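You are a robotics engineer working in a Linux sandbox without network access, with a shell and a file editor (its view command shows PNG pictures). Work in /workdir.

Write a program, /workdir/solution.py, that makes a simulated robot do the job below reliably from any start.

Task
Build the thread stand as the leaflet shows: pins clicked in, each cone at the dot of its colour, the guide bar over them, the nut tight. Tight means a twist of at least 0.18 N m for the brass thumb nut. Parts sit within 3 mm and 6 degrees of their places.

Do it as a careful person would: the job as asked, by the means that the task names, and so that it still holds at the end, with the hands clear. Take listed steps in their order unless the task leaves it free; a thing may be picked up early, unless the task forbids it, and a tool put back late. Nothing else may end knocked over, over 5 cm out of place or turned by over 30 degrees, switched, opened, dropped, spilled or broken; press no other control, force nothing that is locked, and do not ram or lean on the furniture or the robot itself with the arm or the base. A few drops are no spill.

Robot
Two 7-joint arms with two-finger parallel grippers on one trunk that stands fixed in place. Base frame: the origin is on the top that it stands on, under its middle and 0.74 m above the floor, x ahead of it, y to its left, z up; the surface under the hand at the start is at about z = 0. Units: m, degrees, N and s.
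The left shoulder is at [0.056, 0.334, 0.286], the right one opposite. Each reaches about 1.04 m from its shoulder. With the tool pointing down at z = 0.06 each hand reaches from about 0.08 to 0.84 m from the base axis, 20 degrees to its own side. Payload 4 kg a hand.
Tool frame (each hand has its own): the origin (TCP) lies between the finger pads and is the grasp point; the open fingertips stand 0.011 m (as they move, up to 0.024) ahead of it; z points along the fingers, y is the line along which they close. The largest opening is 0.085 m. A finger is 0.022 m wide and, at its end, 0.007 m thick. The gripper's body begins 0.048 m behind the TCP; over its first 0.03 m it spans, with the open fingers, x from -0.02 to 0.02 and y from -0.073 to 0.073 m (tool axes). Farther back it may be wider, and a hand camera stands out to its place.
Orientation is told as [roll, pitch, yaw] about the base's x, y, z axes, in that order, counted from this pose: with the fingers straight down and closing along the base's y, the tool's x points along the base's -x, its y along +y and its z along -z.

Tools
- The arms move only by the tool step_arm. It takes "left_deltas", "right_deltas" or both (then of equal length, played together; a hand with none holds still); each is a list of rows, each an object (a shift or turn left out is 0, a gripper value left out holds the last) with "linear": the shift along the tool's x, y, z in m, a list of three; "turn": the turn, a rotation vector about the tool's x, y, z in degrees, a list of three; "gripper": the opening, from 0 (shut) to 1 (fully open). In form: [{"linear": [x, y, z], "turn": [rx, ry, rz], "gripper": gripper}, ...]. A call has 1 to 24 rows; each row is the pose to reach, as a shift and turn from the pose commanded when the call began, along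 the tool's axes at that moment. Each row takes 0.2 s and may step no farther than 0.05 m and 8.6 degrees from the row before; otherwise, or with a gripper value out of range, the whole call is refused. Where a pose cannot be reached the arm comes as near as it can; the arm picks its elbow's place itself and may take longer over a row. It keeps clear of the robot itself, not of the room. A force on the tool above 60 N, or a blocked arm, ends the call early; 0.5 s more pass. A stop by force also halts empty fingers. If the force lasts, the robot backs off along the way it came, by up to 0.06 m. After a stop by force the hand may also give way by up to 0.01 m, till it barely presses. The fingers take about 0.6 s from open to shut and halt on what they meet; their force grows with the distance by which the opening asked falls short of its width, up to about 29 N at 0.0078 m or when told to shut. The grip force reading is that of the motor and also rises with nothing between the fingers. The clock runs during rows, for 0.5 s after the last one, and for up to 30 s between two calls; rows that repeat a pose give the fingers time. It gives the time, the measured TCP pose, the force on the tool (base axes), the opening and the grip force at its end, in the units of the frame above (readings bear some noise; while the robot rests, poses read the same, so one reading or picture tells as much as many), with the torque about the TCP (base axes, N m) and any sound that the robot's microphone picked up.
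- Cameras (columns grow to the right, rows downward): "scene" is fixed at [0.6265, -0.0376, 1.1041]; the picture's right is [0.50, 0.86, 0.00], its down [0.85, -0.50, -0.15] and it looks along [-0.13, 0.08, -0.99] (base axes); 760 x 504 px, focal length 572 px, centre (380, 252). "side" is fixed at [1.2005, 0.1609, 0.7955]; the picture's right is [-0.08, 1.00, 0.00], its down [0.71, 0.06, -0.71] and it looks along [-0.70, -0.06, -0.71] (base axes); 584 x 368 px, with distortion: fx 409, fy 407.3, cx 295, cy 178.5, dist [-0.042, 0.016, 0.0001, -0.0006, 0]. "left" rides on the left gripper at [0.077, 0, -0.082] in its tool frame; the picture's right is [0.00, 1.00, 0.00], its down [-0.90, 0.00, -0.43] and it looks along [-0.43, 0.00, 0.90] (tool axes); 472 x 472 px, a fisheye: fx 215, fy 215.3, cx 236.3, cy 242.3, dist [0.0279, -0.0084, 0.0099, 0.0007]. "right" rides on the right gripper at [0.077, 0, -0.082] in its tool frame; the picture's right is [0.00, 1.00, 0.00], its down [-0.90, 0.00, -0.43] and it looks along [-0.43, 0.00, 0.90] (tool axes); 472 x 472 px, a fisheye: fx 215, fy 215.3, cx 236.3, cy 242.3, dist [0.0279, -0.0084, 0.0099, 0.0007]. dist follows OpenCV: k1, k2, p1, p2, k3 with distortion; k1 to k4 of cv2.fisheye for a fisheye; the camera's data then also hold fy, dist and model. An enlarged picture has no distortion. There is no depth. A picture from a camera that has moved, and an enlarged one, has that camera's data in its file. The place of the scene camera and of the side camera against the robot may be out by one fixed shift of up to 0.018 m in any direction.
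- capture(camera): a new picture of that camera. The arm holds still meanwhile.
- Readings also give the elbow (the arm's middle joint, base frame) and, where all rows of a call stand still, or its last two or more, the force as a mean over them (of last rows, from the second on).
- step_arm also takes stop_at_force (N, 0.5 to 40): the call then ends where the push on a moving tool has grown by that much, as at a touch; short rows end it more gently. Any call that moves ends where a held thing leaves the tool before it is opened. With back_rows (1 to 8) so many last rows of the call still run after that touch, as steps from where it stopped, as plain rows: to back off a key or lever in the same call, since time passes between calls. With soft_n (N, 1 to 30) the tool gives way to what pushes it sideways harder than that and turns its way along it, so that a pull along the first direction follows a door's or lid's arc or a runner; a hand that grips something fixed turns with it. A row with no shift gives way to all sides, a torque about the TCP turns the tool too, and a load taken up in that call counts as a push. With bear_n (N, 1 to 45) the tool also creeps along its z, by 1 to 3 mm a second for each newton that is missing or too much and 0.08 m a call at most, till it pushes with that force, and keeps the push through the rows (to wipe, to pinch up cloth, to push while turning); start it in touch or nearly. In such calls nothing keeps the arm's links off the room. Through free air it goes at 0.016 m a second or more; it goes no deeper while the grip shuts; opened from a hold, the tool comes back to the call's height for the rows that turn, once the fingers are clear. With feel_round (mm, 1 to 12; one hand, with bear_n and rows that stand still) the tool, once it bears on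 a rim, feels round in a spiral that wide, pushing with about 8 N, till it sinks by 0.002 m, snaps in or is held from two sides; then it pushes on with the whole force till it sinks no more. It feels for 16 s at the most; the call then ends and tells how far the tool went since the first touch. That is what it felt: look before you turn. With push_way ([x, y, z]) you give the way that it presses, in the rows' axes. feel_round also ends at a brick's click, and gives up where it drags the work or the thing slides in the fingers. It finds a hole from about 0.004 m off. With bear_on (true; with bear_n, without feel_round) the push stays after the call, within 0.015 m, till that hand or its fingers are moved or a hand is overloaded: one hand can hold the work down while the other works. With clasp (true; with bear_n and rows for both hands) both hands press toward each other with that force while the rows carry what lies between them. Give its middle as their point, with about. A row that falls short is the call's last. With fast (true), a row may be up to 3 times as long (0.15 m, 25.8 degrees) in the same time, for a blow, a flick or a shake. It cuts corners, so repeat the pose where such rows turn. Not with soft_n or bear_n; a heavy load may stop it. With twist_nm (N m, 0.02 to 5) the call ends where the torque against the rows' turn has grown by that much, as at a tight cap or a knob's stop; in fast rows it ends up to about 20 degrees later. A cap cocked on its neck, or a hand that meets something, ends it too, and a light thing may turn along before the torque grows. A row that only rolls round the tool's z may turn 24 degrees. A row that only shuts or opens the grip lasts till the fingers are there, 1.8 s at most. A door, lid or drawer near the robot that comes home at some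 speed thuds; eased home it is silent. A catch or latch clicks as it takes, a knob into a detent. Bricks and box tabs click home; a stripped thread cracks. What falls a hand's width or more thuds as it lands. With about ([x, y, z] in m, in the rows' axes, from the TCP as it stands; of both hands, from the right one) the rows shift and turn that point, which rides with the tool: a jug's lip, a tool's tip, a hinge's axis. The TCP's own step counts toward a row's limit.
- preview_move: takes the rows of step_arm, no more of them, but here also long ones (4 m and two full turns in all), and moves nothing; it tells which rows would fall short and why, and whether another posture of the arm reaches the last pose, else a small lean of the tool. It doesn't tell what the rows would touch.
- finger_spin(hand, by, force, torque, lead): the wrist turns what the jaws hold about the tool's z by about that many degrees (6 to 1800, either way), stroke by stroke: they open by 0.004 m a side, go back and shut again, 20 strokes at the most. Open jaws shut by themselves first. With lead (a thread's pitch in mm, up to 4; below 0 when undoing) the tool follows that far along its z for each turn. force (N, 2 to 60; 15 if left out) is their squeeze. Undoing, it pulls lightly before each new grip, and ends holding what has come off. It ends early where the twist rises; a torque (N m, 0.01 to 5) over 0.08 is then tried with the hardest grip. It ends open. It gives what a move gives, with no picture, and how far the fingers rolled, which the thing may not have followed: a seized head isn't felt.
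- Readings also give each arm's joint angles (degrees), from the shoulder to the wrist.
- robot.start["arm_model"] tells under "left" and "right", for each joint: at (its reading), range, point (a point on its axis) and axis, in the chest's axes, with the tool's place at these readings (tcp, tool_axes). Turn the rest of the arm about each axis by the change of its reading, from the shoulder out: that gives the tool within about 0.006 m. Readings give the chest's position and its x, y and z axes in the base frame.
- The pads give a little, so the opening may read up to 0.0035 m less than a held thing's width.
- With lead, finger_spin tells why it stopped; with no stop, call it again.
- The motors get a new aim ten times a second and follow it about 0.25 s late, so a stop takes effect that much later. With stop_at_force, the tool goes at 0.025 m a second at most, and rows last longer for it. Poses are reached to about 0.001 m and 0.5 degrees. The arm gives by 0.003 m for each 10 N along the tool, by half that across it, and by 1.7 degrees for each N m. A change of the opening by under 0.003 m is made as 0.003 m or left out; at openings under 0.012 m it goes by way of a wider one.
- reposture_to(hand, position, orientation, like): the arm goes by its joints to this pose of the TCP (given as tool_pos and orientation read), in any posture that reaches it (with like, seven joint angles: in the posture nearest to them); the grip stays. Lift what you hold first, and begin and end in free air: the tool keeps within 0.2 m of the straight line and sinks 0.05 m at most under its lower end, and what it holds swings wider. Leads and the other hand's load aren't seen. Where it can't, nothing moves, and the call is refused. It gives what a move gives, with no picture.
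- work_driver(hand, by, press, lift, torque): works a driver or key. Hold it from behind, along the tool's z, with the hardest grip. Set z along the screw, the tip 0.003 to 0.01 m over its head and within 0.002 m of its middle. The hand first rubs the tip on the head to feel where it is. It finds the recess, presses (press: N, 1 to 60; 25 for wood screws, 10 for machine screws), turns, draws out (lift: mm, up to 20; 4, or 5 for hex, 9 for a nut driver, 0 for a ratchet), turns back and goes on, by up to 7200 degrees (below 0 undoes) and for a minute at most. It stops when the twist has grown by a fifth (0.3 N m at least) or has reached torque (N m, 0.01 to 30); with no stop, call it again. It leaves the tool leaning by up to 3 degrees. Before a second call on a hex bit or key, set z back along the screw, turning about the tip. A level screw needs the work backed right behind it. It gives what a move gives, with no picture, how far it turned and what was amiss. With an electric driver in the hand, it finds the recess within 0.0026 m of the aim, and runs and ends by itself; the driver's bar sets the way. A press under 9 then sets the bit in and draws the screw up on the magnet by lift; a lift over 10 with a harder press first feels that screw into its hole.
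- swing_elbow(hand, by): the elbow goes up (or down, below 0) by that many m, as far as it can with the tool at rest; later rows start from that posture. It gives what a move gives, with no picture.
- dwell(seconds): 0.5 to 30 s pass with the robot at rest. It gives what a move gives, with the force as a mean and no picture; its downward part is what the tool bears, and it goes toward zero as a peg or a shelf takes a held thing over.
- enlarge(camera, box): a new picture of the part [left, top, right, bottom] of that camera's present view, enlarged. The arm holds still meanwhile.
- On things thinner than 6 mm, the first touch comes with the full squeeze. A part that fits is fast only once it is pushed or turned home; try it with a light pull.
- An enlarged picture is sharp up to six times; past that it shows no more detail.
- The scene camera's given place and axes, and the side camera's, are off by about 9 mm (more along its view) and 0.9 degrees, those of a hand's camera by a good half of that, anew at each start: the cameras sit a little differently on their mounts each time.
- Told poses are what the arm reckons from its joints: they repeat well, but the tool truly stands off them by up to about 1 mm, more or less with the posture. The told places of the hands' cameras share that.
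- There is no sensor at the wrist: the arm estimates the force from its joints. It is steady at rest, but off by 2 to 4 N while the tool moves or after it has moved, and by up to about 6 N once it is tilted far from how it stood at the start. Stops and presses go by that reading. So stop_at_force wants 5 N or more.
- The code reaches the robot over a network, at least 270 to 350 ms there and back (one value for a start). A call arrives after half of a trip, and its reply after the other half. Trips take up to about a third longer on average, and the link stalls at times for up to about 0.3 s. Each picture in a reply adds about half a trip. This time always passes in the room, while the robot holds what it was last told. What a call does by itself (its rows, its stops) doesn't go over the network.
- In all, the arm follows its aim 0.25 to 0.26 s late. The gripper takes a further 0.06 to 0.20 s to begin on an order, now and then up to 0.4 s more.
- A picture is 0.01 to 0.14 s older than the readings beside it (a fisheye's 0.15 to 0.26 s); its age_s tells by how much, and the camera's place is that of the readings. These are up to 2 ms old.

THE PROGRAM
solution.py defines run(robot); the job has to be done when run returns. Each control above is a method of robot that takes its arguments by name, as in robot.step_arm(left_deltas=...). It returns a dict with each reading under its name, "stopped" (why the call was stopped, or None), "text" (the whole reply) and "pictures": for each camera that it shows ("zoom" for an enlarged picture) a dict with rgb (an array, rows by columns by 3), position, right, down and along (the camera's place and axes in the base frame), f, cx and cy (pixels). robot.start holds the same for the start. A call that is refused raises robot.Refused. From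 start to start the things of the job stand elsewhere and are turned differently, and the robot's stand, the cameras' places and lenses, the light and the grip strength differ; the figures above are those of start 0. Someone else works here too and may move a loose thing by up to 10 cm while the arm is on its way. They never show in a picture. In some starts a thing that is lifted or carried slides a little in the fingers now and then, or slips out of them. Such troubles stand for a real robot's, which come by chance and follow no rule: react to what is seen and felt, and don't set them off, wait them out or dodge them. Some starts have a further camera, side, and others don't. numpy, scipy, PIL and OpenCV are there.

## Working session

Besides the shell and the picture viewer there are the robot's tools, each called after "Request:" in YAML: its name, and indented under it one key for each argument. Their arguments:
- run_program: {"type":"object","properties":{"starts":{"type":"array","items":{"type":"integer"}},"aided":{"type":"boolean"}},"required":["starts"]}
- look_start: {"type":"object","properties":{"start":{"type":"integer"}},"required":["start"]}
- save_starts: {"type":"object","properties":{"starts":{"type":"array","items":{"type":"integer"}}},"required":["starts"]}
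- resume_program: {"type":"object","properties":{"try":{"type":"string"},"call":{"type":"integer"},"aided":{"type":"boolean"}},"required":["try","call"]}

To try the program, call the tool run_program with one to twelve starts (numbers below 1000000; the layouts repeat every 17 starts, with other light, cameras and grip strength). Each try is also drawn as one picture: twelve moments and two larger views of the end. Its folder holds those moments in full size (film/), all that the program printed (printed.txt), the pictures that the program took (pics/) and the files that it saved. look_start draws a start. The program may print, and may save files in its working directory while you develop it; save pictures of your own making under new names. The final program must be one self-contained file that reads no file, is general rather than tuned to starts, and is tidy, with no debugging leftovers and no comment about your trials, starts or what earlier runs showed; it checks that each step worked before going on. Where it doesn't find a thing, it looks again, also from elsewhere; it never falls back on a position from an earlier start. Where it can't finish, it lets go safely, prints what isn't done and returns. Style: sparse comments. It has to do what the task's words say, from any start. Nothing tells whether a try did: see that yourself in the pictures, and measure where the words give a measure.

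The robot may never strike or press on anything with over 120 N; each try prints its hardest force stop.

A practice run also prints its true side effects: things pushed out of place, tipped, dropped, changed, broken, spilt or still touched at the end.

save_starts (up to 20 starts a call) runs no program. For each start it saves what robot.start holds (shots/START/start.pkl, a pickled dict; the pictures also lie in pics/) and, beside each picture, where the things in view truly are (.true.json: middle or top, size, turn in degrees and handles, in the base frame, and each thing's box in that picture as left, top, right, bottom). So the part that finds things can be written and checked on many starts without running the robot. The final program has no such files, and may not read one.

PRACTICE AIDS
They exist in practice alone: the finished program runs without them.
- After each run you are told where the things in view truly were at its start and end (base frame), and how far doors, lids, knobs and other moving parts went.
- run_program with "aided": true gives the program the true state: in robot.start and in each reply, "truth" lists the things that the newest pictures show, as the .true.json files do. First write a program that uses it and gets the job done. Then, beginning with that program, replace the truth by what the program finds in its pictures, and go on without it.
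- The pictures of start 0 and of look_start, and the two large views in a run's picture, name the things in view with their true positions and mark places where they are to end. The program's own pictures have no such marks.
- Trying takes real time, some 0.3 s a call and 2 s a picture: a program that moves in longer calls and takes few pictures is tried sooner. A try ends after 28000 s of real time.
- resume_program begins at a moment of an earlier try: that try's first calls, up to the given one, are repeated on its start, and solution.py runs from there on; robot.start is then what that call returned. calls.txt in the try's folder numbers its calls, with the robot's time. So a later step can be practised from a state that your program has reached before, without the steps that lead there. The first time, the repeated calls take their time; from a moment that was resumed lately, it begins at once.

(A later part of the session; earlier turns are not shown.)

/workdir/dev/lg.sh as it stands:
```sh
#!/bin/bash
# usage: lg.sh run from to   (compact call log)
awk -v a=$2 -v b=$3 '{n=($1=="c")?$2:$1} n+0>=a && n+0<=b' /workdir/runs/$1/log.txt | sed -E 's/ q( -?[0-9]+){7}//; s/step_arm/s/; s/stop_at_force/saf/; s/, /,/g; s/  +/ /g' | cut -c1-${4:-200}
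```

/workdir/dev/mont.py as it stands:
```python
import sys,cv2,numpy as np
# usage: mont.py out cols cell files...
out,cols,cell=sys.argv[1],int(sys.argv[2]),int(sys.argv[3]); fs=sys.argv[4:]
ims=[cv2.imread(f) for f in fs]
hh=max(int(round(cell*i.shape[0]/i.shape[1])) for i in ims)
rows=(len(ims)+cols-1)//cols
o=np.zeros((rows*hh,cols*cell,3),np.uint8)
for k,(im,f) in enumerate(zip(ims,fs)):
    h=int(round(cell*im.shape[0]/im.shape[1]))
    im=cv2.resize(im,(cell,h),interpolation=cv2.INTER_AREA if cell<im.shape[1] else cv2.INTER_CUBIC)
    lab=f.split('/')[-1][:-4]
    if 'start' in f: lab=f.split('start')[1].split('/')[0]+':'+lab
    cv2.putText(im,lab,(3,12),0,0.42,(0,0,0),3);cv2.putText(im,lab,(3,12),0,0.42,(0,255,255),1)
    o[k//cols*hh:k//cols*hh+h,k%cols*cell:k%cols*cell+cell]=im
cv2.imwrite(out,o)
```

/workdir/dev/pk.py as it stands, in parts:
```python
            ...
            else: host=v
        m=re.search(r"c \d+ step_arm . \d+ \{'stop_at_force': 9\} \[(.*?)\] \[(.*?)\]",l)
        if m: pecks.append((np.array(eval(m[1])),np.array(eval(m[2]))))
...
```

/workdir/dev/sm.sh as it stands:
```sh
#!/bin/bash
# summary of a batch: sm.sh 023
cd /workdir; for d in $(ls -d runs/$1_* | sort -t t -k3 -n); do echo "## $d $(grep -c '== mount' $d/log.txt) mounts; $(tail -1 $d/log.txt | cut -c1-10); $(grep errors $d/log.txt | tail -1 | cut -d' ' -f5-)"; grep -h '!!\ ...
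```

Request:
run_program:
  starts: [11,13,15,19,20]

```text
start 11: the program ran to its end; ended at 902 s after 372 calls; force stops 0; side effects: none; picture: runs/025_start11/film.png
truly, at the start (base frame, m): thread stand base middle [0.362, 0.141, 0.024], turned 41.0 degrees; cone holder middle [0.268, 0.24, 0.025], turned -13.0 degrees; red thread cone middle [0.564, 0.49, 0.053], turned -37.0 degrees; cone holder middle [0.489, 0.066, 0.025], turned 178.0 degrees; yellow thread cone middle [0.462, 0.419, 0.053], turned 4.0 degrees; cone holder middle [0.684, 0.402, 0.025], turned 114.0 degrees; blue thread cone middle [0.558, 0.214, 0.053], turned 13.0 degrees; square mast middle [0.302, -0.089, 0.127], turned 33.0 degrees; thread guide bar middle [0.116, -0.041, 0.019], turned 45.0 degrees; spool pin middle [0.178, -0.169, 0.051], turned 33.0 degrees; spool pin middle [0.218, -0.144, 0.051], turned 33.0 degrees; spool pin middle [0.257, -0.118, 0.051], turned 33.0 degrees; brass thumb nut middle [0.396, 0.013, 0.008], turned -126.0 degrees; black thread cone middle [0.541, 0.35, 0.053], turned 45.0 degrees; pin block middle [0.241, -0.128, 0.013], turned 33.0 degrees; wooden rest middle [0.122, -0.046, 0.007], turned 45.0 degrees
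truly, at the end (base frame, m): thread stand base middle [0.362, 0.141, 0.024], turned 41.0 degrees; cone holder middle [0.375, 0.126, 0.045], turned 27.0 degrees; red thread cone middle [0.316, 0.075, 0.078], turned 124.0 degrees; cone holder middle [0.434, 0.178, 0.045], turned 79.0 degrees; yellow thread cone middle [0.375, 0.126, 0.078], turned 166.0 degrees; cone holder middle [0.317, 0.074, 0.045], turned -64.0 degrees; blue thread cone middle [0.434, 0.177, 0.078], turned 34.0 degrees; square mast middle [0.332, 0.174, 0.143], turned 131.0 degrees; thread guide bar middle [0.352, 0.151, 0.25], turned 41.0 degrees; spool pin middle [0.316, 0.075, 0.051], turned -159.0 degrees; spool pin middle [0.375, 0.126, 0.051], turned -178.0 degrees; spool pin middle [0.433, 0.178, 0.051], turned 102.0 degrees; brass thumb nut middle [0.333, 0.174, 0.262], turned -25.0 degrees; thread stand leaflet middle [0.32, 0.548, 0.133], turned 47.0 degrees
Trouble with the cone holder: the cone holder slipped out of the fingers.
Trouble with the yellow cone: the yellow cone is not between the fingers.
Trouble with the yellow cone: the yellow cone slipped out of the fingers.
Trouble with the nut: the left arm has no clear route.

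start 13: the program ran to its end; ended at 956 s after 384 calls; force stops 0; side effects: none; picture: runs/025_start13/film.png
truly, at the start (base frame, m): thread stand base middle [0.411, 0.148, 0.024], turned 45.0 degrees; cone holder middle [0.274, 0.221, 0.025], turned -65.0 degrees; red thread cone middle [0.708, 0.53, 0.053], turned -59.0 degrees; cone holder middle [0.698, 0.409, 0.025], turned 146.0 degrees; yellow thread cone middle [0.488, 0.361, 0.053], turned -73.0 degrees; cone holder middle [0.682, 0.255, 0.025], turned -42.0 degrees; blue thread cone middle [0.56, 0.281, 0.053], turned -62.0 degrees; square mast middle [0.307, -0.067, 0.127], turned 61.0 degrees; thread guide bar middle [0.133, 0.125, 0.019], turned 13.0 degrees; spool pin middle [0.236, -0.195, 0.051], turned 61.0 degrees; spool pin middle [0.259, -0.154, 0.051], turned 61.0 degrees; spool pin middle [0.282, -0.113, 0.051], turned 61.0 degrees; brass thumb nut middle [0.519, 0.08, 0.008], turned -27.0 degrees; thread stand leaflet middle [0.355, 0.541, 0.133], turned 50.0 degrees; black thread cone middle [0.612, 0.35, 0.053], turned 45.0 degrees; pin block middle [0.273, -0.13, 0.013], turned 61.0 degrees
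truly, at the end (base frame, m): thread stand base middle [0.411, 0.148, 0.024], turned 45.0 degrees; cone holder middle [0.369, 0.08, 0.045], turned 158.0 degrees; red thread cone middle [0.37, 0.078, 0.078], turned 45.0 degrees; cone holder middle [0.48, 0.19, 0.045], turned 6.0 degrees; yellow thread cone middle [0.425, 0.134, 0.078], turned 72.0 degrees; cone holder middle [0.425, 0.135, 0.045], turned 51.0 degrees; blue thread cone middle [0.48, 0.19, 0.078], turned -18.0 degrees; square mast middle [0.378, 0.18, 0.143], turned 133.0 degrees; thread guide bar middle [0.399, 0.159, 0.25], turned 44.0 degrees; spool pin middle [0.369, 0.079, 0.051], turned -166.0 degrees; spool pin middle [0.424, 0.134, 0.051], turned -175.0 degrees; spool pin middle [0.479, 0.19, 0.051], turned 86.0 degrees; brass thumb nut middle [0.378, 0.18, 0.262], turned 40.0 degrees; thread stand leaflet middle [0.355, 0.541, 0.133], turned 50.0 degrees
Trouble with the cone holder: the cone holder slipped out of the fingers.
Trouble with the nut: the nut is not between the fingers.
Trouble with the nut: the nut slipped out of the fingers.

start 15: the program ran to its end; ended at 834 s after 347 calls; force stops 0; side effects: none; picture: runs/025_start15/film.png
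truly, at the start (base frame, m): thread stand base middle [0.384, 0.2, 0.024], turned -72.0 degrees; cone holder middle [0.465, 0.008, 0.025], turned 119.0 degrees; red thread cone middle [0.724, 0.428, 0.053], turned -23.0 degrees; cone holder middle [0.788, 0.328, 0.025], turned -106.0 degrees; yellow thread cone middle [0.439, 0.384, 0.053], turned 171.0 degrees; cone holder middle [0.609, 0.463, 0.025], turned -40.0 degrees; blue thread cone middle [0.581, 0.239, 0.053], turned 21.0 degrees; square mast middle [0.381, -0.069, 0.127], turned 55.0 degrees; thread guide bar middle [0.191, -0.032, 0.019], turned 65.0 degrees; spool pin middle [0.296, -0.188, 0.051], turned 55.0 degrees; spool pin middle [0.323, -0.15, 0.051], turned 55.0 degrees; spool pin middle [0.351, -0.112, 0.051], turned 55.0 degrees; brass thumb nut middle [0.566, 0.072, 0.008], turned 141.0 degrees; black thread cone middle [0.612, 0.35, 0.053], turned 45.0 degrees; pin block middle [0.34, -0.127, 0.013], turned 55.0 degrees; thread stand leaflet middle [0.287, 0.509, 0.133], turned 40.0 degrees
truly, at the end (base frame, m): thread stand base middle [0.384, 0.2, 0.024], turned -72.0 degrees; cone holder middle [0.342, 0.268, 0.045], turned 28.0 degrees; red thread cone middle [0.343, 0.268, 0.078], turned 85.0 degrees; cone holder middle [0.366, 0.194, 0.045], turned -4.0 degrees; yellow thread cone middle [0.366, 0.194, 0.078], turned 179.0 degrees; cone holder middle [0.39, 0.12, 0.045], turned 167.0 degrees; blue thread cone middle [0.389, 0.122, 0.078], turned -91.0 degrees; square mast middle [0.427, 0.214, 0.143], turned 17.0 degrees; thread guide bar middle [0.398, 0.206, 0.25], turned -75.0 degrees; spool pin middle [0.342, 0.269, 0.051], turned 168.0 degrees; spool pin middle [0.366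, 0.194, 0.051], turned -132.0 degrees; spool pin middle [0.389, 0.12, 0.051], turned -93.0 degrees; brass thumb nut middle [0.426, 0.214, 0.263], turned 116.0 degrees; thread stand leaflet middle [0.287, 0.509, 0.133], turned 40.0 degrees
Trouble with the nut: the nut is not between the fingers.

start 19: the program ran to its end; ended at 934 s after 400 calls; force stops 0; side effects: none; picture: runs/025_start19/film.png
truly, at the start (base frame, m): thread stand base middle [0.325, 0.105, 0.024], turned 54.0 degrees; cone holder middle [0.618, 0.068, 0.025], turned 175.0 degrees; red thread cone middle [0.747, 0.415, 0.053], turned -89.0 degrees; cone holder middle [0.841, 0.362, 0.025], turned 17.0 degrees; yellow thread cone middle [0.499, 0.266, 0.053], turned -73.0 degrees; cone holder middle [0.673, 0.221, 0.025], turned 99.0 degrees; blue thread cone middle [0.54, 0.011, 0.053], turned 141.0 degrees; square mast middle [0.418, -0.099, 0.127], turned 33.0 degrees; thread guide bar middle [0.129, -0.071, 0.019], turned 46.0 degrees; spool pin middle [0.295, -0.179, 0.051], turned 33.0 degrees; spool pin middle [0.334, -0.154, 0.051], turned 33.0 degrees; spool pin middle [0.374, -0.128, 0.051], turned 33.0 degrees; brass thumb nut middle [0.488, -0.041, 0.008], turned 140.0 degrees; black thread cone middle [0.612, 0.279, 0.053], turned 45.0 degrees; pin block middle [0.358, -0.139, 0.013], turned 33.0 degrees; thread stand leaflet middle [0.364, 0.5, 0.133], turned 42.0 degrees
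truly, at the end (base frame, m): thread stand base middle [0.325, 0.105, 0.024], turned 54.0 degrees; cone holder middle [0.295, 0.03, 0.045], turned -53.0 degrees; red thread cone middle [0.295, 0.031, 0.078], turned 5.0 degrees; cone holder middle [0.34, 0.094, 0.045], turned -149.0 degrees; yellow thread cone middle [0.34, 0.094, 0.078], turned 106.0 degrees; cone holder middle [0.386, 0.157, 0.045], turned 110.0 degrees; blue thread cone middle [0.386, 0.157, 0.078], turned -145.0 degrees; square mast middle [0.287, 0.132, 0.143], turned 143.0 degrees; thread guide bar middle [0.311, 0.113, 0.25], turned 52.0 degrees; spool pin middle [0.295, 0.03, 0.051], turned -94.0 degrees; spool pin middle [0.34, 0.094, 0.051], turned -166.0 degrees; spool pin middle [0.386, 0.157, 0.051], turned -158.0 degrees; brass thumb nut middle [0.287, 0.132, 0.262], turned -105.0 degrees; thread stand leaflet middle [0.364, 0.5, 0.133], turned 42.0 degrees
Trouble with the cone holder: the cone holder did not go in.

start 20: the program ran to its end; ended at 826 s after 335 calls; force stops 0; side effects: none; picture: runs/025_start20/film.png
truly, at the start (base frame, m): thread stand base middle [0.402, 0.132, 0.024], turned -108.0 degrees; cone holder middle [0.558, 0.017, 0.025], turned 90.0 degrees; red thread cone middle [0.65, 0.493, 0.053], turned -15.0 degrees; cone holder middle [0.491, 0.476, 0.025], turned 52.0 degrees; yellow thread cone middle [0.419, 0.39, 0.053], turned -100.0 degrees; cone holder middle [0.759, 0.406, 0.025], turned 77.0 degrees; blue thread cone middle [0.539, 0.3, 0.053], turned 125.0 degrees; square mast middle [0.319, -0.063, 0.127], turned 61.0 degrees; thread guide bar middle [0.137, -0.038, 0.019], turned 54.0 degrees; spool pin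 middle [0.248, -0.192, 0.051], turned 61.0 degrees; spool pin middle [0.271, -0.151, 0.051], turned 61.0 degrees; spool pin middle [0.294, -0.11, 0.051], turned 61.0 degrees; brass thumb nut middle [0.439, -0.047, 0.008], turned -108.0 degrees; black thread cone middle [0.612, 0.35, 0.053], turned 45.0 degrees; thread stand leaflet middle [0.292, 0.5, 0.133], turned 45.0 degrees; pin block middle [0.284, -0.126, 0.013], turned 61.0 degrees
truly, at the end (base frame, m): thread stand base middle [0.402, 0.132, 0.024], turned -108.0 degrees; cone holder middle [0.384, 0.138, 0.045], turned 1.0 degrees; red thread cone middle [0.408, 0.213, 0.078], turned 58.0 degrees; cone holder middle [0.408, 0.212, 0.045], turned 65.0 degrees; yellow thread cone middle [0.384, 0.137, 0.078], turned -148.0 degrees; cone holder middle [0.36, 0.064, 0.045], turned 135.0 degrees; blue thread cone middle [0.361, 0.064, 0.078], turned -7.0 degrees; square mast middle [0.445, 0.118, 0.143], turned -108.0 degrees; thread guide bar middle [0.417, 0.128, 0.25], turned -108.0 degrees; spool pin middle [0.407, 0.212, 0.051], turned 132.0 degrees; spool pin middle [0.384, 0.138, 0.051], turned -168.0 degrees; spool pin middle [0.36, 0.064, 0.051], turned 99.0 degrees; brass thumb nut middle [0.445, 0.118, 0.262], turned -116.0 degrees; thread stand leaflet middle [0.293, 0.5, 0.133], turned 46.0 degrees
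```

```bash
cd /workdir && dev/sm.sh 025; grep -h 'nut height\|twist [0-9-]' runs/025_*/log.txt | cut -d' ' -f5- | tr '\n' ';'
```

```text
## runs/025_start11 12 mounts;   c 372 re; errors [-0.99 -0.92  0.  ] -0.222
99 210s -> click pin
 c 139 step_arm l 13 [0.268, 0.2397, 0.108] [0.0, -11.8, 160.2] F [-0.8, -0.6, -1.6] Tz -0.26 o 0.0 29 ['stopped in row 3 (left hand): the held thing left the tool']
139 286s !! TROUBLE in bring the cone holder slipped out of the fingers
216 434s !! TROUBLE in fetch the yellow cone is not between the fingers
220 441s -> seek yellow cone
 c 230 step_arm l 17 [0.4271, 0.2431, 0.211] [-0.1, -0.2, 61.4] F [0.0, 0.8, -0.3] Tz -0.1 o 0.004 3 ['heard: thud', 'stopped in row 12 (left hand): the held thing left the tool']
230 464s !! TROUBLE in bring the yellow cone slipped out of the fingers
232 467s -> seek yellow cone
327 642s !! TROUBLE in bring the left arm has no clear route
## runs/025_start13 12 mounts;   c 384 re; errors [-0.11 -0.03  0.07] -0.801
107 241s -> calibrate right
142 315s SLID 9.398
 c 167 step_arm l 16 [0.6432, 0.2433, 0.1607] [-0.1, -25.1, 63.9] F [0.5, -1.5, 2.8] Tz 0.15 o 0.0 26 ['heard: thud', 'stopped in row 6 (left hand): the held thing left the tool']
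167 366s !! TROUBLE in bring the cone holder slipped out of the fingers
169 370s -> seek cone holder
332 682s !! TROUBLE in fetch the nut is not between the fingers
336 689s -> seek nut
 c 345 step_arm l 3 [0.5802, 0.1278, 0.0561] [-0.2, -0.1, 19.8] F [0.4, 0.2, -0.9] Tz -0.07 o 0.0 25 ['stopped in row 3 (left hand): the held thing left the tool']
345 710s !! TROUBLE in fetch the nut slipped out of the fingers
## runs/025_start15 12 mounts;   c 347 re; errors [-0.45  0.77 -0.4 ] -2.392
144 287s SLID 9.367
302 574s !! TROUBLE in fetch the nut is not between the fingers
306 581s -> seek nut
## runs/025_start19 12 mounts;   c 400 re; errors [-0.63  0.24 -0.24] -2.457
119 249s SLID 12.444
174 349s SLID 26.145
200 398s SLID 4.524
236 464s !! TROUBLE in enter the cone holder did not go in
240 470s SLID 4.493
## runs/025_start20 12 mounts;   c 335 re; errors [-1.05  0.   -0.42] 0.114
90 199s SLID 20.997
115 242s SLID 7.05
nut height 3.006;twist 0.16;twist 0.33;nut height -0.966;nut height 2.763;twist 0.42;nut height -0.753;nut height 2.93;twist 0.53;nut height -0.211;nut height 4.565;twist 0.44;nut height 0.01;nut height 3.933;twist 0.52;nut height 1.698;
```

```bash
cd /workdir && dev/lg.sh 025_start11 84 108 170; echo; dev/lg.sh 025_start11 318 338 170
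```

```text
 c 84 s l 3 [0.2577,-0.118,0.1037] [0.2,-0.3,72.9] F [0.4,-0.5,-1.5] Tz -0.3 o 0.01 38 
 c 85 s l 24 [0.4249,0.1851,0.2457] [0.2,0.1,141.3] F [-1.1,0.1,0.3] Tz -0.12 o 0.01 38 
 c 86 s l 6 [0.4245,0.1853,0.1282] [0.2,0.0,141.3] F [-0.1,-0.4,0.2] Tz 0.04 o 0.01 38 
87 194s gauge fit pin [ 0.36 -0.02 0.33] [-0.22 -0.02 -0. ] sup 0.82 seen 0.77
87 194s gauge best_of pin [ 0.5 -0.13 0.64] [-0.13 0.09 -0. ] sup 0.86 seen 0.78
88 194s fit_base fit base [ 0.04 0.03 -0.19] [-0. -0. -0.02] sup 0.94 seen 0.84
 c 89 s l 1 [0.4345,0.1768,0.1173] [0.0,-0.5,141.2] F [-0.9,1.2,0.1] Tz 0.03 o 0.01 38 
 c 90 s l 5 {'saf': 10} [0.4343,0.1766,0.0956] [0.0,-0.5,141.2] F [-0.1,0.2,0.6] Tz 0.11 o 0.01 38 
 c 91 s l 2 {'saf': 9} [0.4338,0.1766,0.0903] [0.0,-0.5,141.2] F [-0.9,0.3,2.0] Tz -0.04 o 0.01 38 
 c 92 s l 6 {'saf': 9} [0.4344,0.1769,0.0841] [-0.1,-0.5,141.3] F [-0.5,1.0,2.9] Tz 0.13 o 0.01 38 
 c 93 s l 3 {'saf': 10} [0.4344,0.1771,0.0775] [-0.1,-0.4,141.2] F [-0.2,0.5,-0.5] Tz 0.11 o 0.01 38 ['stopped in row 3 (left hand): FORCE']
93 203s entered [0.56 0.24 3.63] 0.1 F [-0.2 0.5 -0.5]
94 203s fit_base fit base [-0.06 0.35 0.41] [-0. -0. 0.01] sup 0.95 seen 0.67
 c 95 s l 5 {'bear_n': 18} [0.4347,0.1769,0.0774] [-0.1,-0.5,141.3] F [-3.8,2.9,16.7] Tz 0.11 o 0.01 38 
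 c 96 s l 2 [0.4347,0.177,0.0774] [0.0,-0.4,141.2] F [-0.7,0.2,1.8] Tz 0.12 o 0.0325 0 
 c 97 s l 5 [0.434,0.1768,0.1504] [-0.1,-0.4,141.2] F [1.3,0.0,-1.2] Tz -0.24 o 0.0325 0 
 c 98 s l 1 [0.4347,0.1774,0.1564] [0.0,-0.4,141.2] F [0.4,0.2,-2.1] Tz -0.24 o 0.0325 0 
99 210s seen_in_seat best_of pin [ 0.16 0.09 -0.56] [0. 0.23 0. ] sup 0.82 seen 0.73
99 210s -> click pin
 c 100 s l 5 [0.4338,0.1773,0.146] [0.1,0.1,140.3] F [1.0,0.0,2.9] Tz 0.02 o 0.0 31 
 c 101 s l 14 {'saf': 8} [0.434,0.1775,0.1236] [0.1,0.1,140.3] F [-0.4,0.7,2.2] Tz -0.16 o 0.0 31 ['stopped in row 14 (left hand): FORCE']
 c 102 s l 5 {'bear_n': 28} [0.4361,0.1773,0.1234] [-0.1,0.6,140.2] F [-4.7,4.1,29.5] Tz -0.27 o 0.0 28 
 c 103 s l 5 {'bear_n': 38} [0.4366,0.1778,0.1232] [-0.2,0.7,140.2] F [-5.4,5.5,37.4] Tz -0.3 o 0.0 28 
 c 104 s l 5 {'bear_n': 45} [0.4367,0.178,0.1232] [-0.3,0.8,140.0] F [-7.2,6.5,44.0] Tz -0.33 o 0.0 28 
 c 105 s l 5 {'bear_n': 45} [0.4368,0.1782,0.1231] [-0.2,0.8,139.9] F [-7.9,6.4,46.3] Tz -0.35 o 0.0 28 
 c 106 s l 2 [0.4299,0.1767,0.1287] [0.2,-0.4,140.0] F [0.5,0.4,-0.7] Tz -0.03 o 0.0 30 ['heard: snap']
 c 107 s l 2 [0.4334,0.1779,0.1506] [-0.2,-0.2,140.0] F [0.1,0.8,-1.5] Tz -0.18 o 0.0 31 
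 c 108 s l 2 [0.4333,0.1779,0.1504] [-0.2,-0.2,140.0] F [0.2,0.8,-1.6] Tz -0.23 o 0.032 0 

 c 318 s l 24 [0.3963,0.0126,0.1047] [0.0,0.3,0.0] F [0.0,-0.2,1.3] Tz 0.02 o 0.05 0 
 c 319 s l 1 [0.3963,0.0129,0.1065] [0.2,-0.2,0.0] F [0.1,-1.0,0.1] Tz -0.21 o 0.05 0 
 c 320 swing_elb l 0 {'by': 0.3} [0.3961,0.0128,0.1066] [0.1,-0.2,0.0] F [0.4,-1.2,0.8] Tz -0.18 o 0.05 0 ['left hand out of reach,approached as far as the arm can: row 1
 c 321 s l 1 [0.3973,0.0134,0.1065] [0.2,-0.2,0.0] F [-0.5,-0.9,0.3] Tz -0.21 o 0.05 0 
322 633s refind nut [-0.77 0.2 0. ] tilt 0 dz 0.1 sup 1.0 seen 0.91 
 c 323 s l 1 [0.3957,0.0136,0.0906] [-0.4,0.1,0.0] F [-0.2,-0.6,0.7] Tz -0.04 o 0.05 0 
 c 324 s l 13 {'saf': 10} [0.3964,0.0131,0.0254] [-0.4,0.1,0.0] F [-0.4,-1.1,1.7] Tz 0.13 o 0.05 0 
325 638s fetch fit nut [ 0.51 -0.19 0.06] [ 0.02 -0.02 -0. ] sup 1.0 seen 0.9
 c 326 s l 2 [0.3962,0.0128,0.0259] [-0.2,0.2,0.0] F [-0.5,-0.2,0.6] Tz -0.17 o 0.0275 38 
 c 327 s l 3 [0.3956,0.013,0.0558] [-0.2,0.2,0.1] F [-0.6,-0.7,-1.3] Tz -0.19 o 0.0275 37 
327 642s !! TROUBLE in bring the left arm has no clear route
327 642s -> recover nut
 c 328 s l 4 [0.3957,0.0135,0.1364] [-0.2,0.2,0.1] F [-0.2,-0.6,-1.9] Tz -0.32 o 0.0275 37 
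 c 329 s l 24 [0.3072,0.1552,0.3311] [-0.3,0.1,119.2] F [0.2,-2.2,0.9] Tz 0.01 o 0.0275 37 
 c 330 s l 2 [0.3049,0.1571,0.3311] [-0.3,0.2,121.4] F [0.7,-1.4,0.0] Tz -0.21 o 0.0275 38 
331 652s gauge fit nut [0.24 0.04 0.09] [0.33 0.29 0. ] sup 0.94 seen 0.89
331 652s gauge best_of nut [ 0.11 0.28 -0.04] [0.94 0.71 0.01] sup 0.94 seen 0.89
332 652s fit_base fit base [-0.07 0.1 -0.2 ] [ 0. -0. 0.02] sup 0.87 seen 0.52
333 652s survey_host best_of stud [-0. 0. 0.01] [ 0.61 0.54 -0. ] sup 0.79 seen 0.95
 c 334 s l 2 [0.335,0.1718,0.3208] [-0.3,0.7,121.4] F [0.1,-0.1,1.3] Tz -0.08 o 0.0275 37 
 c 335 s l 5 {'saf': 10} [0.3338,0.1709,0.2991] [-0.4,0.7,121.4] F [0.1,-0.9,2.7] Tz 0.04 o 0.0275 38 
 c 336 s l 2 {'saf': 9} [0.3341,0.1714,0.295] [-0.4,0.7,121.4] F [0.0,-1.1,3.4] Tz -0.08 o 0.0275 38 
 c 337 s l 6 {'saf': 9} [0.3338,0.1719,0.2869] [-0.3,0.7,121.4] F [-0.6,-1.2,2.7] Tz 0.08 o 0.0275 38 
337 661s entered [-0.25 0.08 5.57] 0.0 F [-0.6 -1.2 2.7]
338 661s fit_base fit base [0.05 0.18 0.18] [-0. -0. -0.02] sup 0.97 seen 0.47
```

```bash
cd /workdir && dev/lg.sh 025_start19 160 256 150
```

```text
 c 160 s l 1 [0.2949,0.0291,0.1504] [-0.8,-1.6,-165.6] F [-0.9,0.3,-1.6] Tz -0.05 o 0.058 0 
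161 322s seen_in_seat best_of cone holder [ 0.37 -0.8 0.2 ] [ 0.13 0.39 -0. ] sup 0.87 seen 0.78
161 322s == mount cone holder
161 322s plan left [-160. 25. 0.] hold [-160. 25. 0.] [ 0. 0. 38.] [844.22 355.23 0. ]
 c 162 s l 21 [0.8442,0.3551,0.1166] [-0.4,24.6,-160.1] F [-0.1,-0.5,1.1] Tz -0.14 o 0.058 0 
 c 163 s l 1 [0.844,0.3555,0.1182] [-0.1,25.1,-160.0] F [0.2,0.2,1.0] Tz -0.16 o 0.058 0 
164 329s refind cone holder [-3.87 6.85 0. ] tilt 0 dz 0.5 sup 0.95 seen 0.96 
 c 165 s l 1 [0.8404,0.3619,0.1023] [-0.1,25.1,-159.9] F [1.2,-0.6,0.5] Tz -0.02 o 0.058 0 
 c 166 s l 13 {'saf': 10} [0.8403,0.3619,0.0373] [-0.1,25.0,-160.0] F [0.7,-0.9,0.2] Tz 0.02 o 0.058 0 
167 334s fetch fit cone holder [-0.02 -0.19 0.57] [ 0.21 -0.05 0. ] sup 0.8 seen 0.88
 c 168 s l 2 [0.8404,0.3621,0.0379] [-0.1,25.0,-160.0] F [0.6,-1.1,0.2] Tz 0.02 o 0.0364 37 
 c 169 s l 3 [0.8404,0.363,0.0674] [0.4,25.2,-159.7] F [0.5,-0.2,-0.2] Tz -0.07 o 0.0308 36 
 c 170 s l 24 [0.3573,0.0899,0.1872] [0.0,25.1,-128.5] F [0.1,-0.7,0.5] Tz -0.22 o 0.0308 35 
 c 171 s l 4 [0.321,0.0671,0.1736] [0.5,24.7,-125.1] F [-0.9,-0.7,0.5] Tz -0.21 o 0.0308 35 
 c 172 swing_elb l 0 {'by': 0.3} [0.3212,0.0669,0.1738] [0.5,24.7,-125.2] F [-0.1,-0.2,-0.2] Tz -0.19 o 0.0308 35 ['left hand out of reach,approached 
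 c 173 s l 1 [0.3201,0.0669,0.1737] [-0.3,24.9,-125.5] F [0.0,-0.3,-0.1] Tz -0.19 o 0.0308 36 
174 349s gauge fit cone holder [-0.14 0.23 -0.06] [-0.2 -0.39 -0. ] sup 0.09 seen 0.51
174 349s gauge best_of cone holder [ -0.09 0.39 -25.93] [ 0.42 -0.28 -0. ] sup 0.82 seen 0.66
174 349s SLID 26.145
175 349s fit_base fit base [ 0.01 -0.46 -0.04] [ 0. -0. 0.02] sup 0.87 seen 0.51
 c 176 s l 24 [0.3601,0.1061,0.1961] [-0.1,24.7,63.7] F [-0.1,-1.1,-0.8] Tz 0.08 o 0.0308 36 
 c 177 s l 6 [0.3677,0.112,0.2001] [0.2,24.4,34.4] F [-0.9,0.8,-1.1] Tz 0.13 o 0.0308 35 
 c 178 swing_elb l 0 {'by': 0.3} [0.3676,0.112,0.2002] [0.2,24.4,34.4] F [-0.9,0.5,-1.0] Tz 0.06 o 0.0308 35 ['left hand out of reach,approached as fa
 c 179 s l 1 [0.3677,0.113,0.1999] [0.2,24.4,34.4] F [-1.2,0.4,-0.8] Tz 0.07 o 0.0308 36 
180 363s gauge fit cone holder [0. 0.04 1. ] [ 0.34 -0.4 -0. ] sup 0.88 seen 0.64
180 363s gauge best_of cone holder [0.05 0.02 1.53] [ 0.45 -0.6 -0. ] sup 0.92 seen 0.63
181 363s fit_base fit base [0.27 0.56 0.01] [-0. 0. -0.03] sup 0.98 seen 0.45
182 363s survey_host best_of pin [-0.01 0.03 -0.01] [ 0.03 0.13 -0. ] sup 0.95 seen 0.73
 c 183 s l 2 [0.3397,0.0946,0.1897] [-0.2,24.8,34.2] F [0.1,0.8,-0.4] Tz 0.24 o 0.0308 35 
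 c 184 s l 5 {'saf': 10} [0.3405,0.0948,0.1671] [-0.2,24.8,34.2] F [-0.9,-0.3,0.9] Tz 0.31 o 0.0308 35 
 c 185 s l 2 {'saf': 9} [0.3402,0.0948,0.1625] [-0.1,24.8,34.2] F [-2.0,-0.2,0.1] Tz 0.3 o 0.0308 35 
 c 186 s l 6 {'saf': 9} [0.3407,0.0944,0.1548] [-0.2,24.8,34.2] F [-0.9,0.4,-0.8] Tz 0.26 o 0.0308 35 
 c 187 s l 19 {'saf': 10} [0.3405,0.0941,0.0828] [-0.1,24.8,34.2] F [0.3,-0.8,4.5] Tz 0.14 o 0.0308 35 
187 376s entered [ 0.43 -0.4 -0.29] 0.2 F [ 0.3 -0.8 4.5]
188 376s fit_base fit base [ 0.23 -0.35 -0.01] [ 0. -0. 0.06] sup 0.92 seen 0.5
 c 189 s l 2 [0.3405,0.0942,0.0828] [-0.1,24.8,34.2] F [0.7,-0.1,-0.5] Tz 0.14 o 0.0584 0 
 c 190 s l 5 [0.3406,0.0944,0.1615] [0.0,25.0,34.4] F [-1.6,-0.1,-1.6] Tz 0.4 o 0.0584 0 
191 380s seen_in_seat best_of cone holder [0.01 0.28 0.56] [ 0.24 -0.03 -0. ] sup 0.96 seen 0.88
191 380s == mount cone holder
191 380s plan left [-260. 0. 0.] hold [-260. 0. 0.] [ 0. 0. 38.] [673.62 216.98 0. ]
 c 192 s l 13 [0.6734,0.2169,0.1168] [0.2,-0.2,99.7] F [-0.6,0.2,-0.2] Tz 0.24 o 0.0584 0 
193 385s refind cone holder [-0.42 5.56 0. ] tilt 0 dz 0.6 sup 0.79 seen 0.9 
 c 194 s l 1 [0.6726,0.2223,0.1022] [0.2,-0.1,100.1] F [-0.4,0.0,0.8] Tz 0.11 o 0.0584 0 
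 c 195 s l 13 {'saf': 10} [0.6733,0.2224,0.0367] [0.2,-0.2,100.1] F [0.3,-0.1,-0.5] Tz -0.02 o 0.0584 0 
196 390s fetch fit cone holder [-0.63 -0.62 0.46] [-0.07 0.31 -0. ] sup 0.75 seen 0.88
 c 197 s l 2 [0.6735,0.2225,0.0372] [0.2,-0.2,100.1] F [0.2,-0.1,-0.3] Tz -0.03 o 0.0364 36 
 c 198 s l 4 [0.6734,0.2224,0.0674] [0.2,-0.2,100.1] F [1.0,-0.4,-0.8] Tz -0.11 o 0.0364 37 
 c 199 s l 19 [0.3549,0.1731,0.1724] [-0.2,-0.4,154.4] F [-0.3,-0.3,-0.2] Tz 0.14 o 0.0364 37 
200 398s gauge fit cone holder [ 0.42 -0.17 0.27] [ 0.56 -0.01 -0. ] sup 0.71 seen 0.77
200 398s gauge best_of cone holder [ 3.63 -1.27 1.45] [-0.08 -2.16 0.01] sup 0.81 seen 0.78
200 398s SLID 4.524
201 398s fit_base fit base [ 0.05 -0.12 -0.1 ] [-0. -0. 0.] sup 0.9 seen 0.62
202 398s survey_host best_of pin [ 0.02 0.07 -0.02] [-0.02 0.03 0. ] sup 0.94 seen 0.73
 c 203 s l 2 [0.3834,0.1593,0.1614] [1.0,-2.1,154.3] F [-1.0,-0.3,0.8] Tz 0.08 o 0.0364 37 
 c 204 s l 5 {'saf': 10} [0.3835,0.1591,0.1403] [1.0,-2.1,154.3] F [-0.2,-0.4,0.4] Tz 0.08 o 0.0364 37 
 c 205 s l 2 {'saf': 9} [0.3827,0.1591,0.1349] [1.0,-2.1,154.3] F [-1.4,0.6,0.2] Tz 0.07 o 0.0364 36 
 c 206 s l 6 {'saf': 9} [0.3835,0.1586,0.1331] [0.5,-1.9,154.3] F [-0.3,0.2,0.5] Tz 0.05 o 0.0364 37 ['stopped in row 6 (left hand): FORCE']
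 c 207 s l 1 [0.3824,0.1594,0.1366] [0.5,-2.0,154.3] F [-0.7,0.1,-0.3] Tz 0.07 o 0.0364 36 
 c 208 s l 1 {'saf': 9} [0.3836,0.1591,0.1349] [0.7,-2.5,154.8] F [-0.8,0.6,0.9] Tz 0.0 o 0.0364 37 
 c 209 s l 6 {'saf': 9} [0.3838,0.1582,0.1334] [0.7,-2.2,154.3] F [-0.5,0.0,0.6] Tz -0.04 o 0.0364 36 ['stopped in row 6 (left hand): FORCE']
 c 210 s l 1 [0.3836,0.1593,0.1374] [0.7,-2.2,154.3] F [0.1,-0.5,-1.3] Tz -0.05 o 0.0364 36 
 c 211 s l 1 [0.3832,0.1595,0.1466] [0.7,-2.2,154.3] F [-0.2,0.5,-0.4] Tz -0.1 o 0.0364 37 
212 414s gauge fit cone holder [-0.32 0.19 0.07] [-0.05 -0.21 -0. ] sup 0.81 seen 0.78
212 414s gauge best_of cone holder [-0.47 0.25 -0.12] [-0.11 -0.29 0.02] sup 0.82 seen 0.78
 c 213 s l 2 {'saf': 10} [0.3836,0.1588,0.1396] [0.7,-2.2,154.3] F [-0.7,-0.5,-0.2] Tz -0.02 o 0.0364 37 
 c 214 s l 2 {'saf': 9} [0.3831,0.159,0.1346] [0.7,-2.3,154.3] F [1.0,0.2,0.1] Tz -0.01 o 0.0364 37 
 c 215 s l 6 {'saf': 9} [0.3844,0.158,0.1332] [0.9,-2.6,154.3] F [1.1,0.5,1.1] Tz -0.04 o 0.0364 37 ['stopped in row 6 (left hand): FORCE']
 c 216 s l 1 [0.3835,0.159,0.1371] [0.9,-2.6,154.3] F [0.6,-0.1,-1.7] Tz -0.05 o 0.0364 37 
 c 217 s l 1 {'saf': 9} [0.3821,0.1598,0.135] [0.7,-2.1,154.3] F [-1.1,0.3,-0.7] Tz 0.01 o 0.0364 37 
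 c 218 s l 6 {'saf': 9} [0.3832,0.1595,0.1333] [0.7,-2.1,154.3] F [-0.5,0.2,0.7] Tz -0.01 o 0.0364 37 ['stopped in row 6 (left hand): FORCE']
 c 219 s l 1 [0.3824,0.1596,0.1375] [0.7,-2.1,154.3] F [0.0,-0.6,-1.5] Tz -0.05 o 0.0356 37 
 c 220 s l 2 {'saf': 9} [0.3844,0.1583,0.1359] [0.9,-2.6,154.3] F [-1.1,0.1,2.7] Tz 0.01 o 0.0356 37 
 c 221 s l 6 {'saf': 9} [0.3852,0.1578,0.1357] [0.8,-2.3,154.3] F [-0.3,-0.2,0.3] Tz -0.02 o 0.0356 37 ['stopped in row 5 (left hand): FORCE']
 c 222 s l 1 [0.3842,0.1581,0.1404] [1.0,-2.7,154.3] F [0.8,-0.6,-1.6] Tz -0.05 o 0.0356 37 
 c 223 s l 2 {'saf': 9} [0.3837,0.1581,0.1359] [1.0,-2.6,154.4] F [0.2,0.5,2.0] Tz -0.02 o 0.0356 37 
 c 224 s l 6 {'saf': 9} [0.3837,0.158,0.1359] [0.9,-2.2,154.4] F [-0.3,-0.3,0.3] Tz -0.06 o 0.0356 37 ['stopped in row 5 (left hand): FORCE']
 c 225 s l 1 [0.3839,0.158,0.14] [0.9,-2.2,154.4] F [-0.5,-1.1,-1.3] Tz -0.02 o 0.0356 37 
 c 226 s l 2 {'saf': 9} [0.384,0.1598,0.1358] [0.7,-2.7,154.4] F [-0.4,-0.6,2.9] Tz -0.03 o 0.0356 36 
 c 227 s l 6 {'saf': 9} [0.3849,0.1593,0.1356] [0.7,-2.7,154.4] F [0.1,-0.1,-0.1] Tz 0.11 o 0.0356 37 ['stopped in row 5 (left hand): FORCE']
 c 228 s l 1 [0.3841,0.1598,0.1402] [0.7,-2.7,154.4] F [-0.3,-0.2,-0.9] Tz 0.05 o 0.0356 37 
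 c 229 s l 2 {'saf': 9} [0.3819,0.1602,0.1357] [0.6,-2.3,153.9] F [-0.6,0.2,2.4] Tz 0.02 o 0.0356 37 
 c 230 s l 6 {'saf': 9} [0.3828,0.1596,0.1358] [0.6,-2.0,153.9] F [-0.2,0.8,0.7] Tz 0.03 o 0.0356 36 ['stopped in row 5 (left hand): FORCE']
 c 231 s l 1 [0.3825,0.1602,0.1397] [0.8,-2.5,154.4] F [-0.6,0.1,-1.0] Tz 0.0 o 0.0356 37 
 c 232 s l 2 {'saf': 9} [0.3842,0.158,0.1355] [0.8,-2.5,154.4] F [-1.0,1.5,1.1] Tz 0.11 o 0.0356 36 
 c 233 s l 6 {'saf': 9} [0.3846,0.1576,0.1356] [0.8,-2.5,154.4] F [-0.4,0.5,0.6] Tz 0.07 o 0.0356 36 ['stopped in row 5 (left hand): FORCE']
 c 234 s l 1 [0.3841,0.1588,0.1396] [0.8,-2.5,154.4] F [-1.3,1.2,-1.3] Tz -0.05 o 0.0356 36 
 c 235 s l 4 {'saf': 9} [0.3842,0.1585,0.1355] [0.8,-2.4,154.4] F [-1.7,0.9,6.6] Tz 0.02 o 0.0356 36 
 c 236 s l 3 {'bear_n': 8,'feel_round': 4} [0.3834,0.1598,0.1356] [0.9,-2.0,153.9] F [0.5,-0.2,6.3] Tz 0.16 o 0.0356 36 ['the left tool went since the
236 464s !! TROUBLE in enter the cone holder did not go in
236 464s -> recover cone holder
 c 237 s l 5 [0.3832,0.1609,0.2119] [0.9,-2.2,154.4] F [-0.4,0.2,-1.2] Tz 0.11 o 0.0356 37 
 c 238 s l 1 [0.3831,0.1592,0.2155] [1.0,-2.2,153.9] F [-0.2,-0.4,-1.3] Tz 0.13 o 0.0356 37 
 c 239 s l 9 [0.3712,0.1903,0.1721] [0.9,-2.3,114.1] F [0.3,-0.4,0.4] Tz 0.15 o 0.0356 37 
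240 470s gauge fit cone holder [ 0.5 -0.09 -0.67] [ 0.15 0.43 -0. ] sup 0.38 seen 0.76
240 470s gauge best_of cone holder [-1.15 1.86 -3.42] [-0.78 0.33 0. ] sup 0.83 seen 0.78
240 470s SLID 4.493
241 470s fit_base fit base [ 0.09 -0.08 0.07] [-0. -0. 0.02] sup 0.94 seen 0.65
242 470s survey_host best_of pin [-0.04 -0.02 -0.04] [-0.55 0.2 0. ] sup 0.96 seen 0.73
 c 243 s l 2 [0.3863,0.1582,0.1619] [0.0,-3.1,114.2] F [0.3,0.4,-1.3] Tz 0.18 o 0.0356 37 
 c 244 s l 4 {'saf': 10} [0.3863,0.1585,0.1436] [0.1,-3.1,114.3] F [-0.4,0.7,0.5] Tz 0.08 o 0.0356 36 
 c 245 s l 2 {'saf': 9} [0.3861,0.1587,0.1385] [0.1,-3.1,114.3] F [-1.3,0.5,0.7] Tz 0.04 o 0.0356 37 
 c 246 s l 6 {'saf': 9} [0.3866,0.1581,0.1305] [0.1,-3.0,114.3] F [-0.3,1.0,-0.3] Tz -0.03 o 0.0356 37 
 c 247 s l 19 {'saf': 10} [0.3861,0.1572,0.0595] [0.2,-3.0,113.8] F [-1.1,-0.6,5.1] Tz -0.02 o 0.0356 37 
247 483s entered [ 0.15 -0.37 -0.02] 0.0 F [-1.1 -0.6 5.1]
248 483s fit_base fit base [-0.37 -0.41 0.22] [-0. -0. -0.03] sup 0.96 seen 0.59
 c 249 s l 2 [0.3861,0.1572,0.0586] [0.2,-3.0,113.8] F [0.1,-0.4,1.9] Tz -0.01 o 0.0584 0 
 c 250 s l 4 [0.3857,0.1573,0.139] [0.1,-2.9,113.8] F [1.1,-0.8,-0.8] Tz 0.18 o 0.0584 0 
251 486s seen_in_seat best_of cone holder [0.05 0.01 0.05] [0.43 0.2 0. ] sup 0.93 seen 0.8
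251 486s == mount red cone
251 486s plan left [-200. 12. 0.] hold [-200. 12. 0.] [ 0. 0. 80.] [750.78 409.38 0. ]
 c 252 s l 15 [0.7512,0.4089,0.1589] [0.0,12.0,159.8] F [-0.4,-1.0,-0.3] Tz 0.03 o 0.0684 0 
253 491s refind cone [-3.83 5.58 0. ] tilt 0 dz 0.6 sup 0.99 seen 0.93 red
 c 254 s l 1 [0.7478,0.4145,0.1447] [0.0,12.0,159.7] F [0.2,-0.8,0.6] Tz 0.05 o 0.0684 0 
 c 255 s l 13 {'saf': 10} [0.7472,0.414,0.0795] [0.0,12.0,159.7] F [0.7,-0.4,0.7] Tz 0.03 o 0.0684 0 
256 496s fetch fit cone [0.24 0.05 0.55] [0.03 0.04 0. ] sup 0.92 seen 0.88
```

```bash
cd /workdir && cd runs/025_start19 && ls v200* v212* v240* v180* && cd ../.. && python3 dev/mont.py tmp/m.png 3 480 runs/025_start19/v200_gauge* runs/025_start19/v212_gauge_bes* runs/025_start19/v240_gauge* runs/025_start19/v180_gauge_bes*; for d in runs/02[35]_*; do grep -h 'entered\|snap\|== mount' $d/log.txt | awk '/== mount/{n++} n<=3' | sed -E 's/ q( -?[0-9]+){7}//' | grep -v mount | sed -E "s/.*entered (\[[^]]*\]).*/E\1/; s/.*\{(.*)\}.* F (\[[^]]*\]).*snap.*/S \1 \2/" | tr '\n' ' ' | sed -E "s/ +/ /g; s/'stop_at_force'/saf/g" | cut -c1-260; echo; done
```

```text
v180_gauge_bes_cone.jpg
v180_gauge_fit_cone.jpg
v200_gauge_bes_cone.jpg
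v200_gauge_fit_cone.jpg
v212_gauge_bes_cone.jpg
v212_gauge_fit_cone.jpg
v240_gauge_bes_cone.jpg
v240_gauge_fit_cone.jpg
E[ 0.29 -0.2 3.66] S 'bear_n': 18 [-4.5, 3.3, 16.3] E[0.03 0.24 2.54] S 'bear_n': 18 [-3.6, 1.2, 19.1] E[-0.28 0.58 1.57] S 'bear_n': 18 [-2.0, 2.2, 17.2] 

E[-0.34 0.43 2.27] S 'bear_n': 18 [-3.8, 3.9, 16.6] E[-0.01 -0.09 2.53] S 'bear_n': 18 [-3.5, 2.7, 17.3] E[ 0.09 -0.18 2.75] S 'bear_n': 18 [-4.1, 0.8, 18.1] 

E[ 0.34 -0.06 3.62] S 'bear_n': 18 [-2.1, 2.2, 16.7] E[-0.07 0.04 3.18] S 'bear_n': 18 [-4.3, 3.9, 18.3] E[0.43 0.12 3.51] S 'bear_n': 18 [-2.6, 2.7, 17.2] 

E[-0.4 -0.36 2.02] S 'bear_n': 18 [-4.0, 4.3, 17.6] S saf: 10 [-0.1, 0.2, 10.8] E[ 0.31 -0.44 1.91] E[ 0.05 -0.53 3.03] S 'bear_n': 18 [-4.8, 1.9, 17.6] 

E[ 1.61 -0.24 2.64] S 'bear_n': 18 [-0.9, 1.1, 17.1] E[ 0.13 -0.3 1.75] S 'bear_n': 18 [-1.9, 1.5, 17.8] E[ 0.16 -0. 3.02] S 'bear_n': 18 [-2.5, 2.9, 16.7] 

E[ 0.33 -0.32 3.05] S 'bear_n': 18 [-6.1, 1.1, 17.7] E[0.17 0.27 2.33] S 'bear_n': 18 [-5.8, 0.9, 18.1] E[-0.68 -0.12 2.18] S 'bear_n': 18 [-3.7, -0.7, 18.2] 

E[-0.6 0.24 2.03] S 'bear_n': 18 [-1.1, 3.2, 16.8] E[0.07 0.01 3.59] S 'bear_n': 18 [-4.1, 1.3, 17.8] E[-0.21 0.09 3.87] S 'bear_n': 18 [-1.7, 1.3, 12.0] 

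E[-0.42 -0.31 2.2 ] S 'bear_n': 18 [-3.1, 4.1, 17.3] E[-0.25 -0.51 2.4 ] S 'bear_n': 18 [-3.8, -0.4, 17.8] E[-0.02 0.16 3.68] S 'bear_n': 18 [-3.3, 2.6, 16.2] 

S saf: 10 [-1.0, 0.6, 10.5] E[ 0.12 -0.15 1.26] E[ 0.09 -0.52 3.61] S 'bear_n': 18 [-3.0, 2.5, 17.0] E[-0.1 0.11 3.03] S 'bear_n': 18 [-3.3, 4.4, 18.7] 

E[ 0.03 -0.34 3.11] S 'bear_n': 18 [-1.1, 0.2, 17.8] E[-0.15 -0.13 2. ] S 'bear_n': 18 [-2.3, 0.8, 18.1] E[-0.41 -0.65 3.64] S 'bear_n': 18 [-0.6, 1.4, 16.9] 

E[-0.65 0.59 1.9 ] S 'bear_n': 18 [-3.0, 4.5, 18.0] E[-0.27 0.21 2.84] S 'bear_n': 18 [-4.0, 2.1, 18.3] E[0.56 0.24 3.63] c 106 step_arm l 2 [0.4299, 0.1767, 0.1287] [0.2, -0.4, 140.0] F [0.5, 0.4, -0.7] Tz -0.03 o 0.0 30 ['heard: snap'] 

E[-0.33 -0.08 3.57] S 'bear_n': 18 [-2.8, 1.9, 17.5] E[-0.39 -0.33 1.81] S 'bear_n': 18 [-4.3, 0.8, 17.2] E[ 0.06 -0.29 4.05] S 'bear_n': 18 [-4.2, 0.4, 17.5] 

E[-0.14 -0.36 2.17] S 'bear_n': 18 [-4.9, -0.5, 17.5] E[ 0.02 -0.45 1.73] S 'bear_n': 18 [-4.9, 2.1, 18.9] E[-0.09 -0.31 2.26] S 'bear_n': 18 [-4.8, 3.4, 17.8] 

E[ 0.03 -0.69 2.85] S 'bear_n': 18 [-3.4, 0.4, 17.1] E[-0.68 -0.39 2.35] S 'bear_n': 18 [-2.3, 2.4, 17.1] E[-0.04 -0.02 3.65] S 'bear_n': 18 [-4.5, 3.1, 18.4] 

E[-0.03 0.37 2.7 ] S 'bear_n': 18 [-3.3, 0.9, 18.3] E[-0.2 0.52 3.43] S 'bear_n': 18 [-3.0, 1.7, 18.2] E[0.05 0.21 3.08] S 'bear_n': 18 [-2.0, 3.1, 16.4] 
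```

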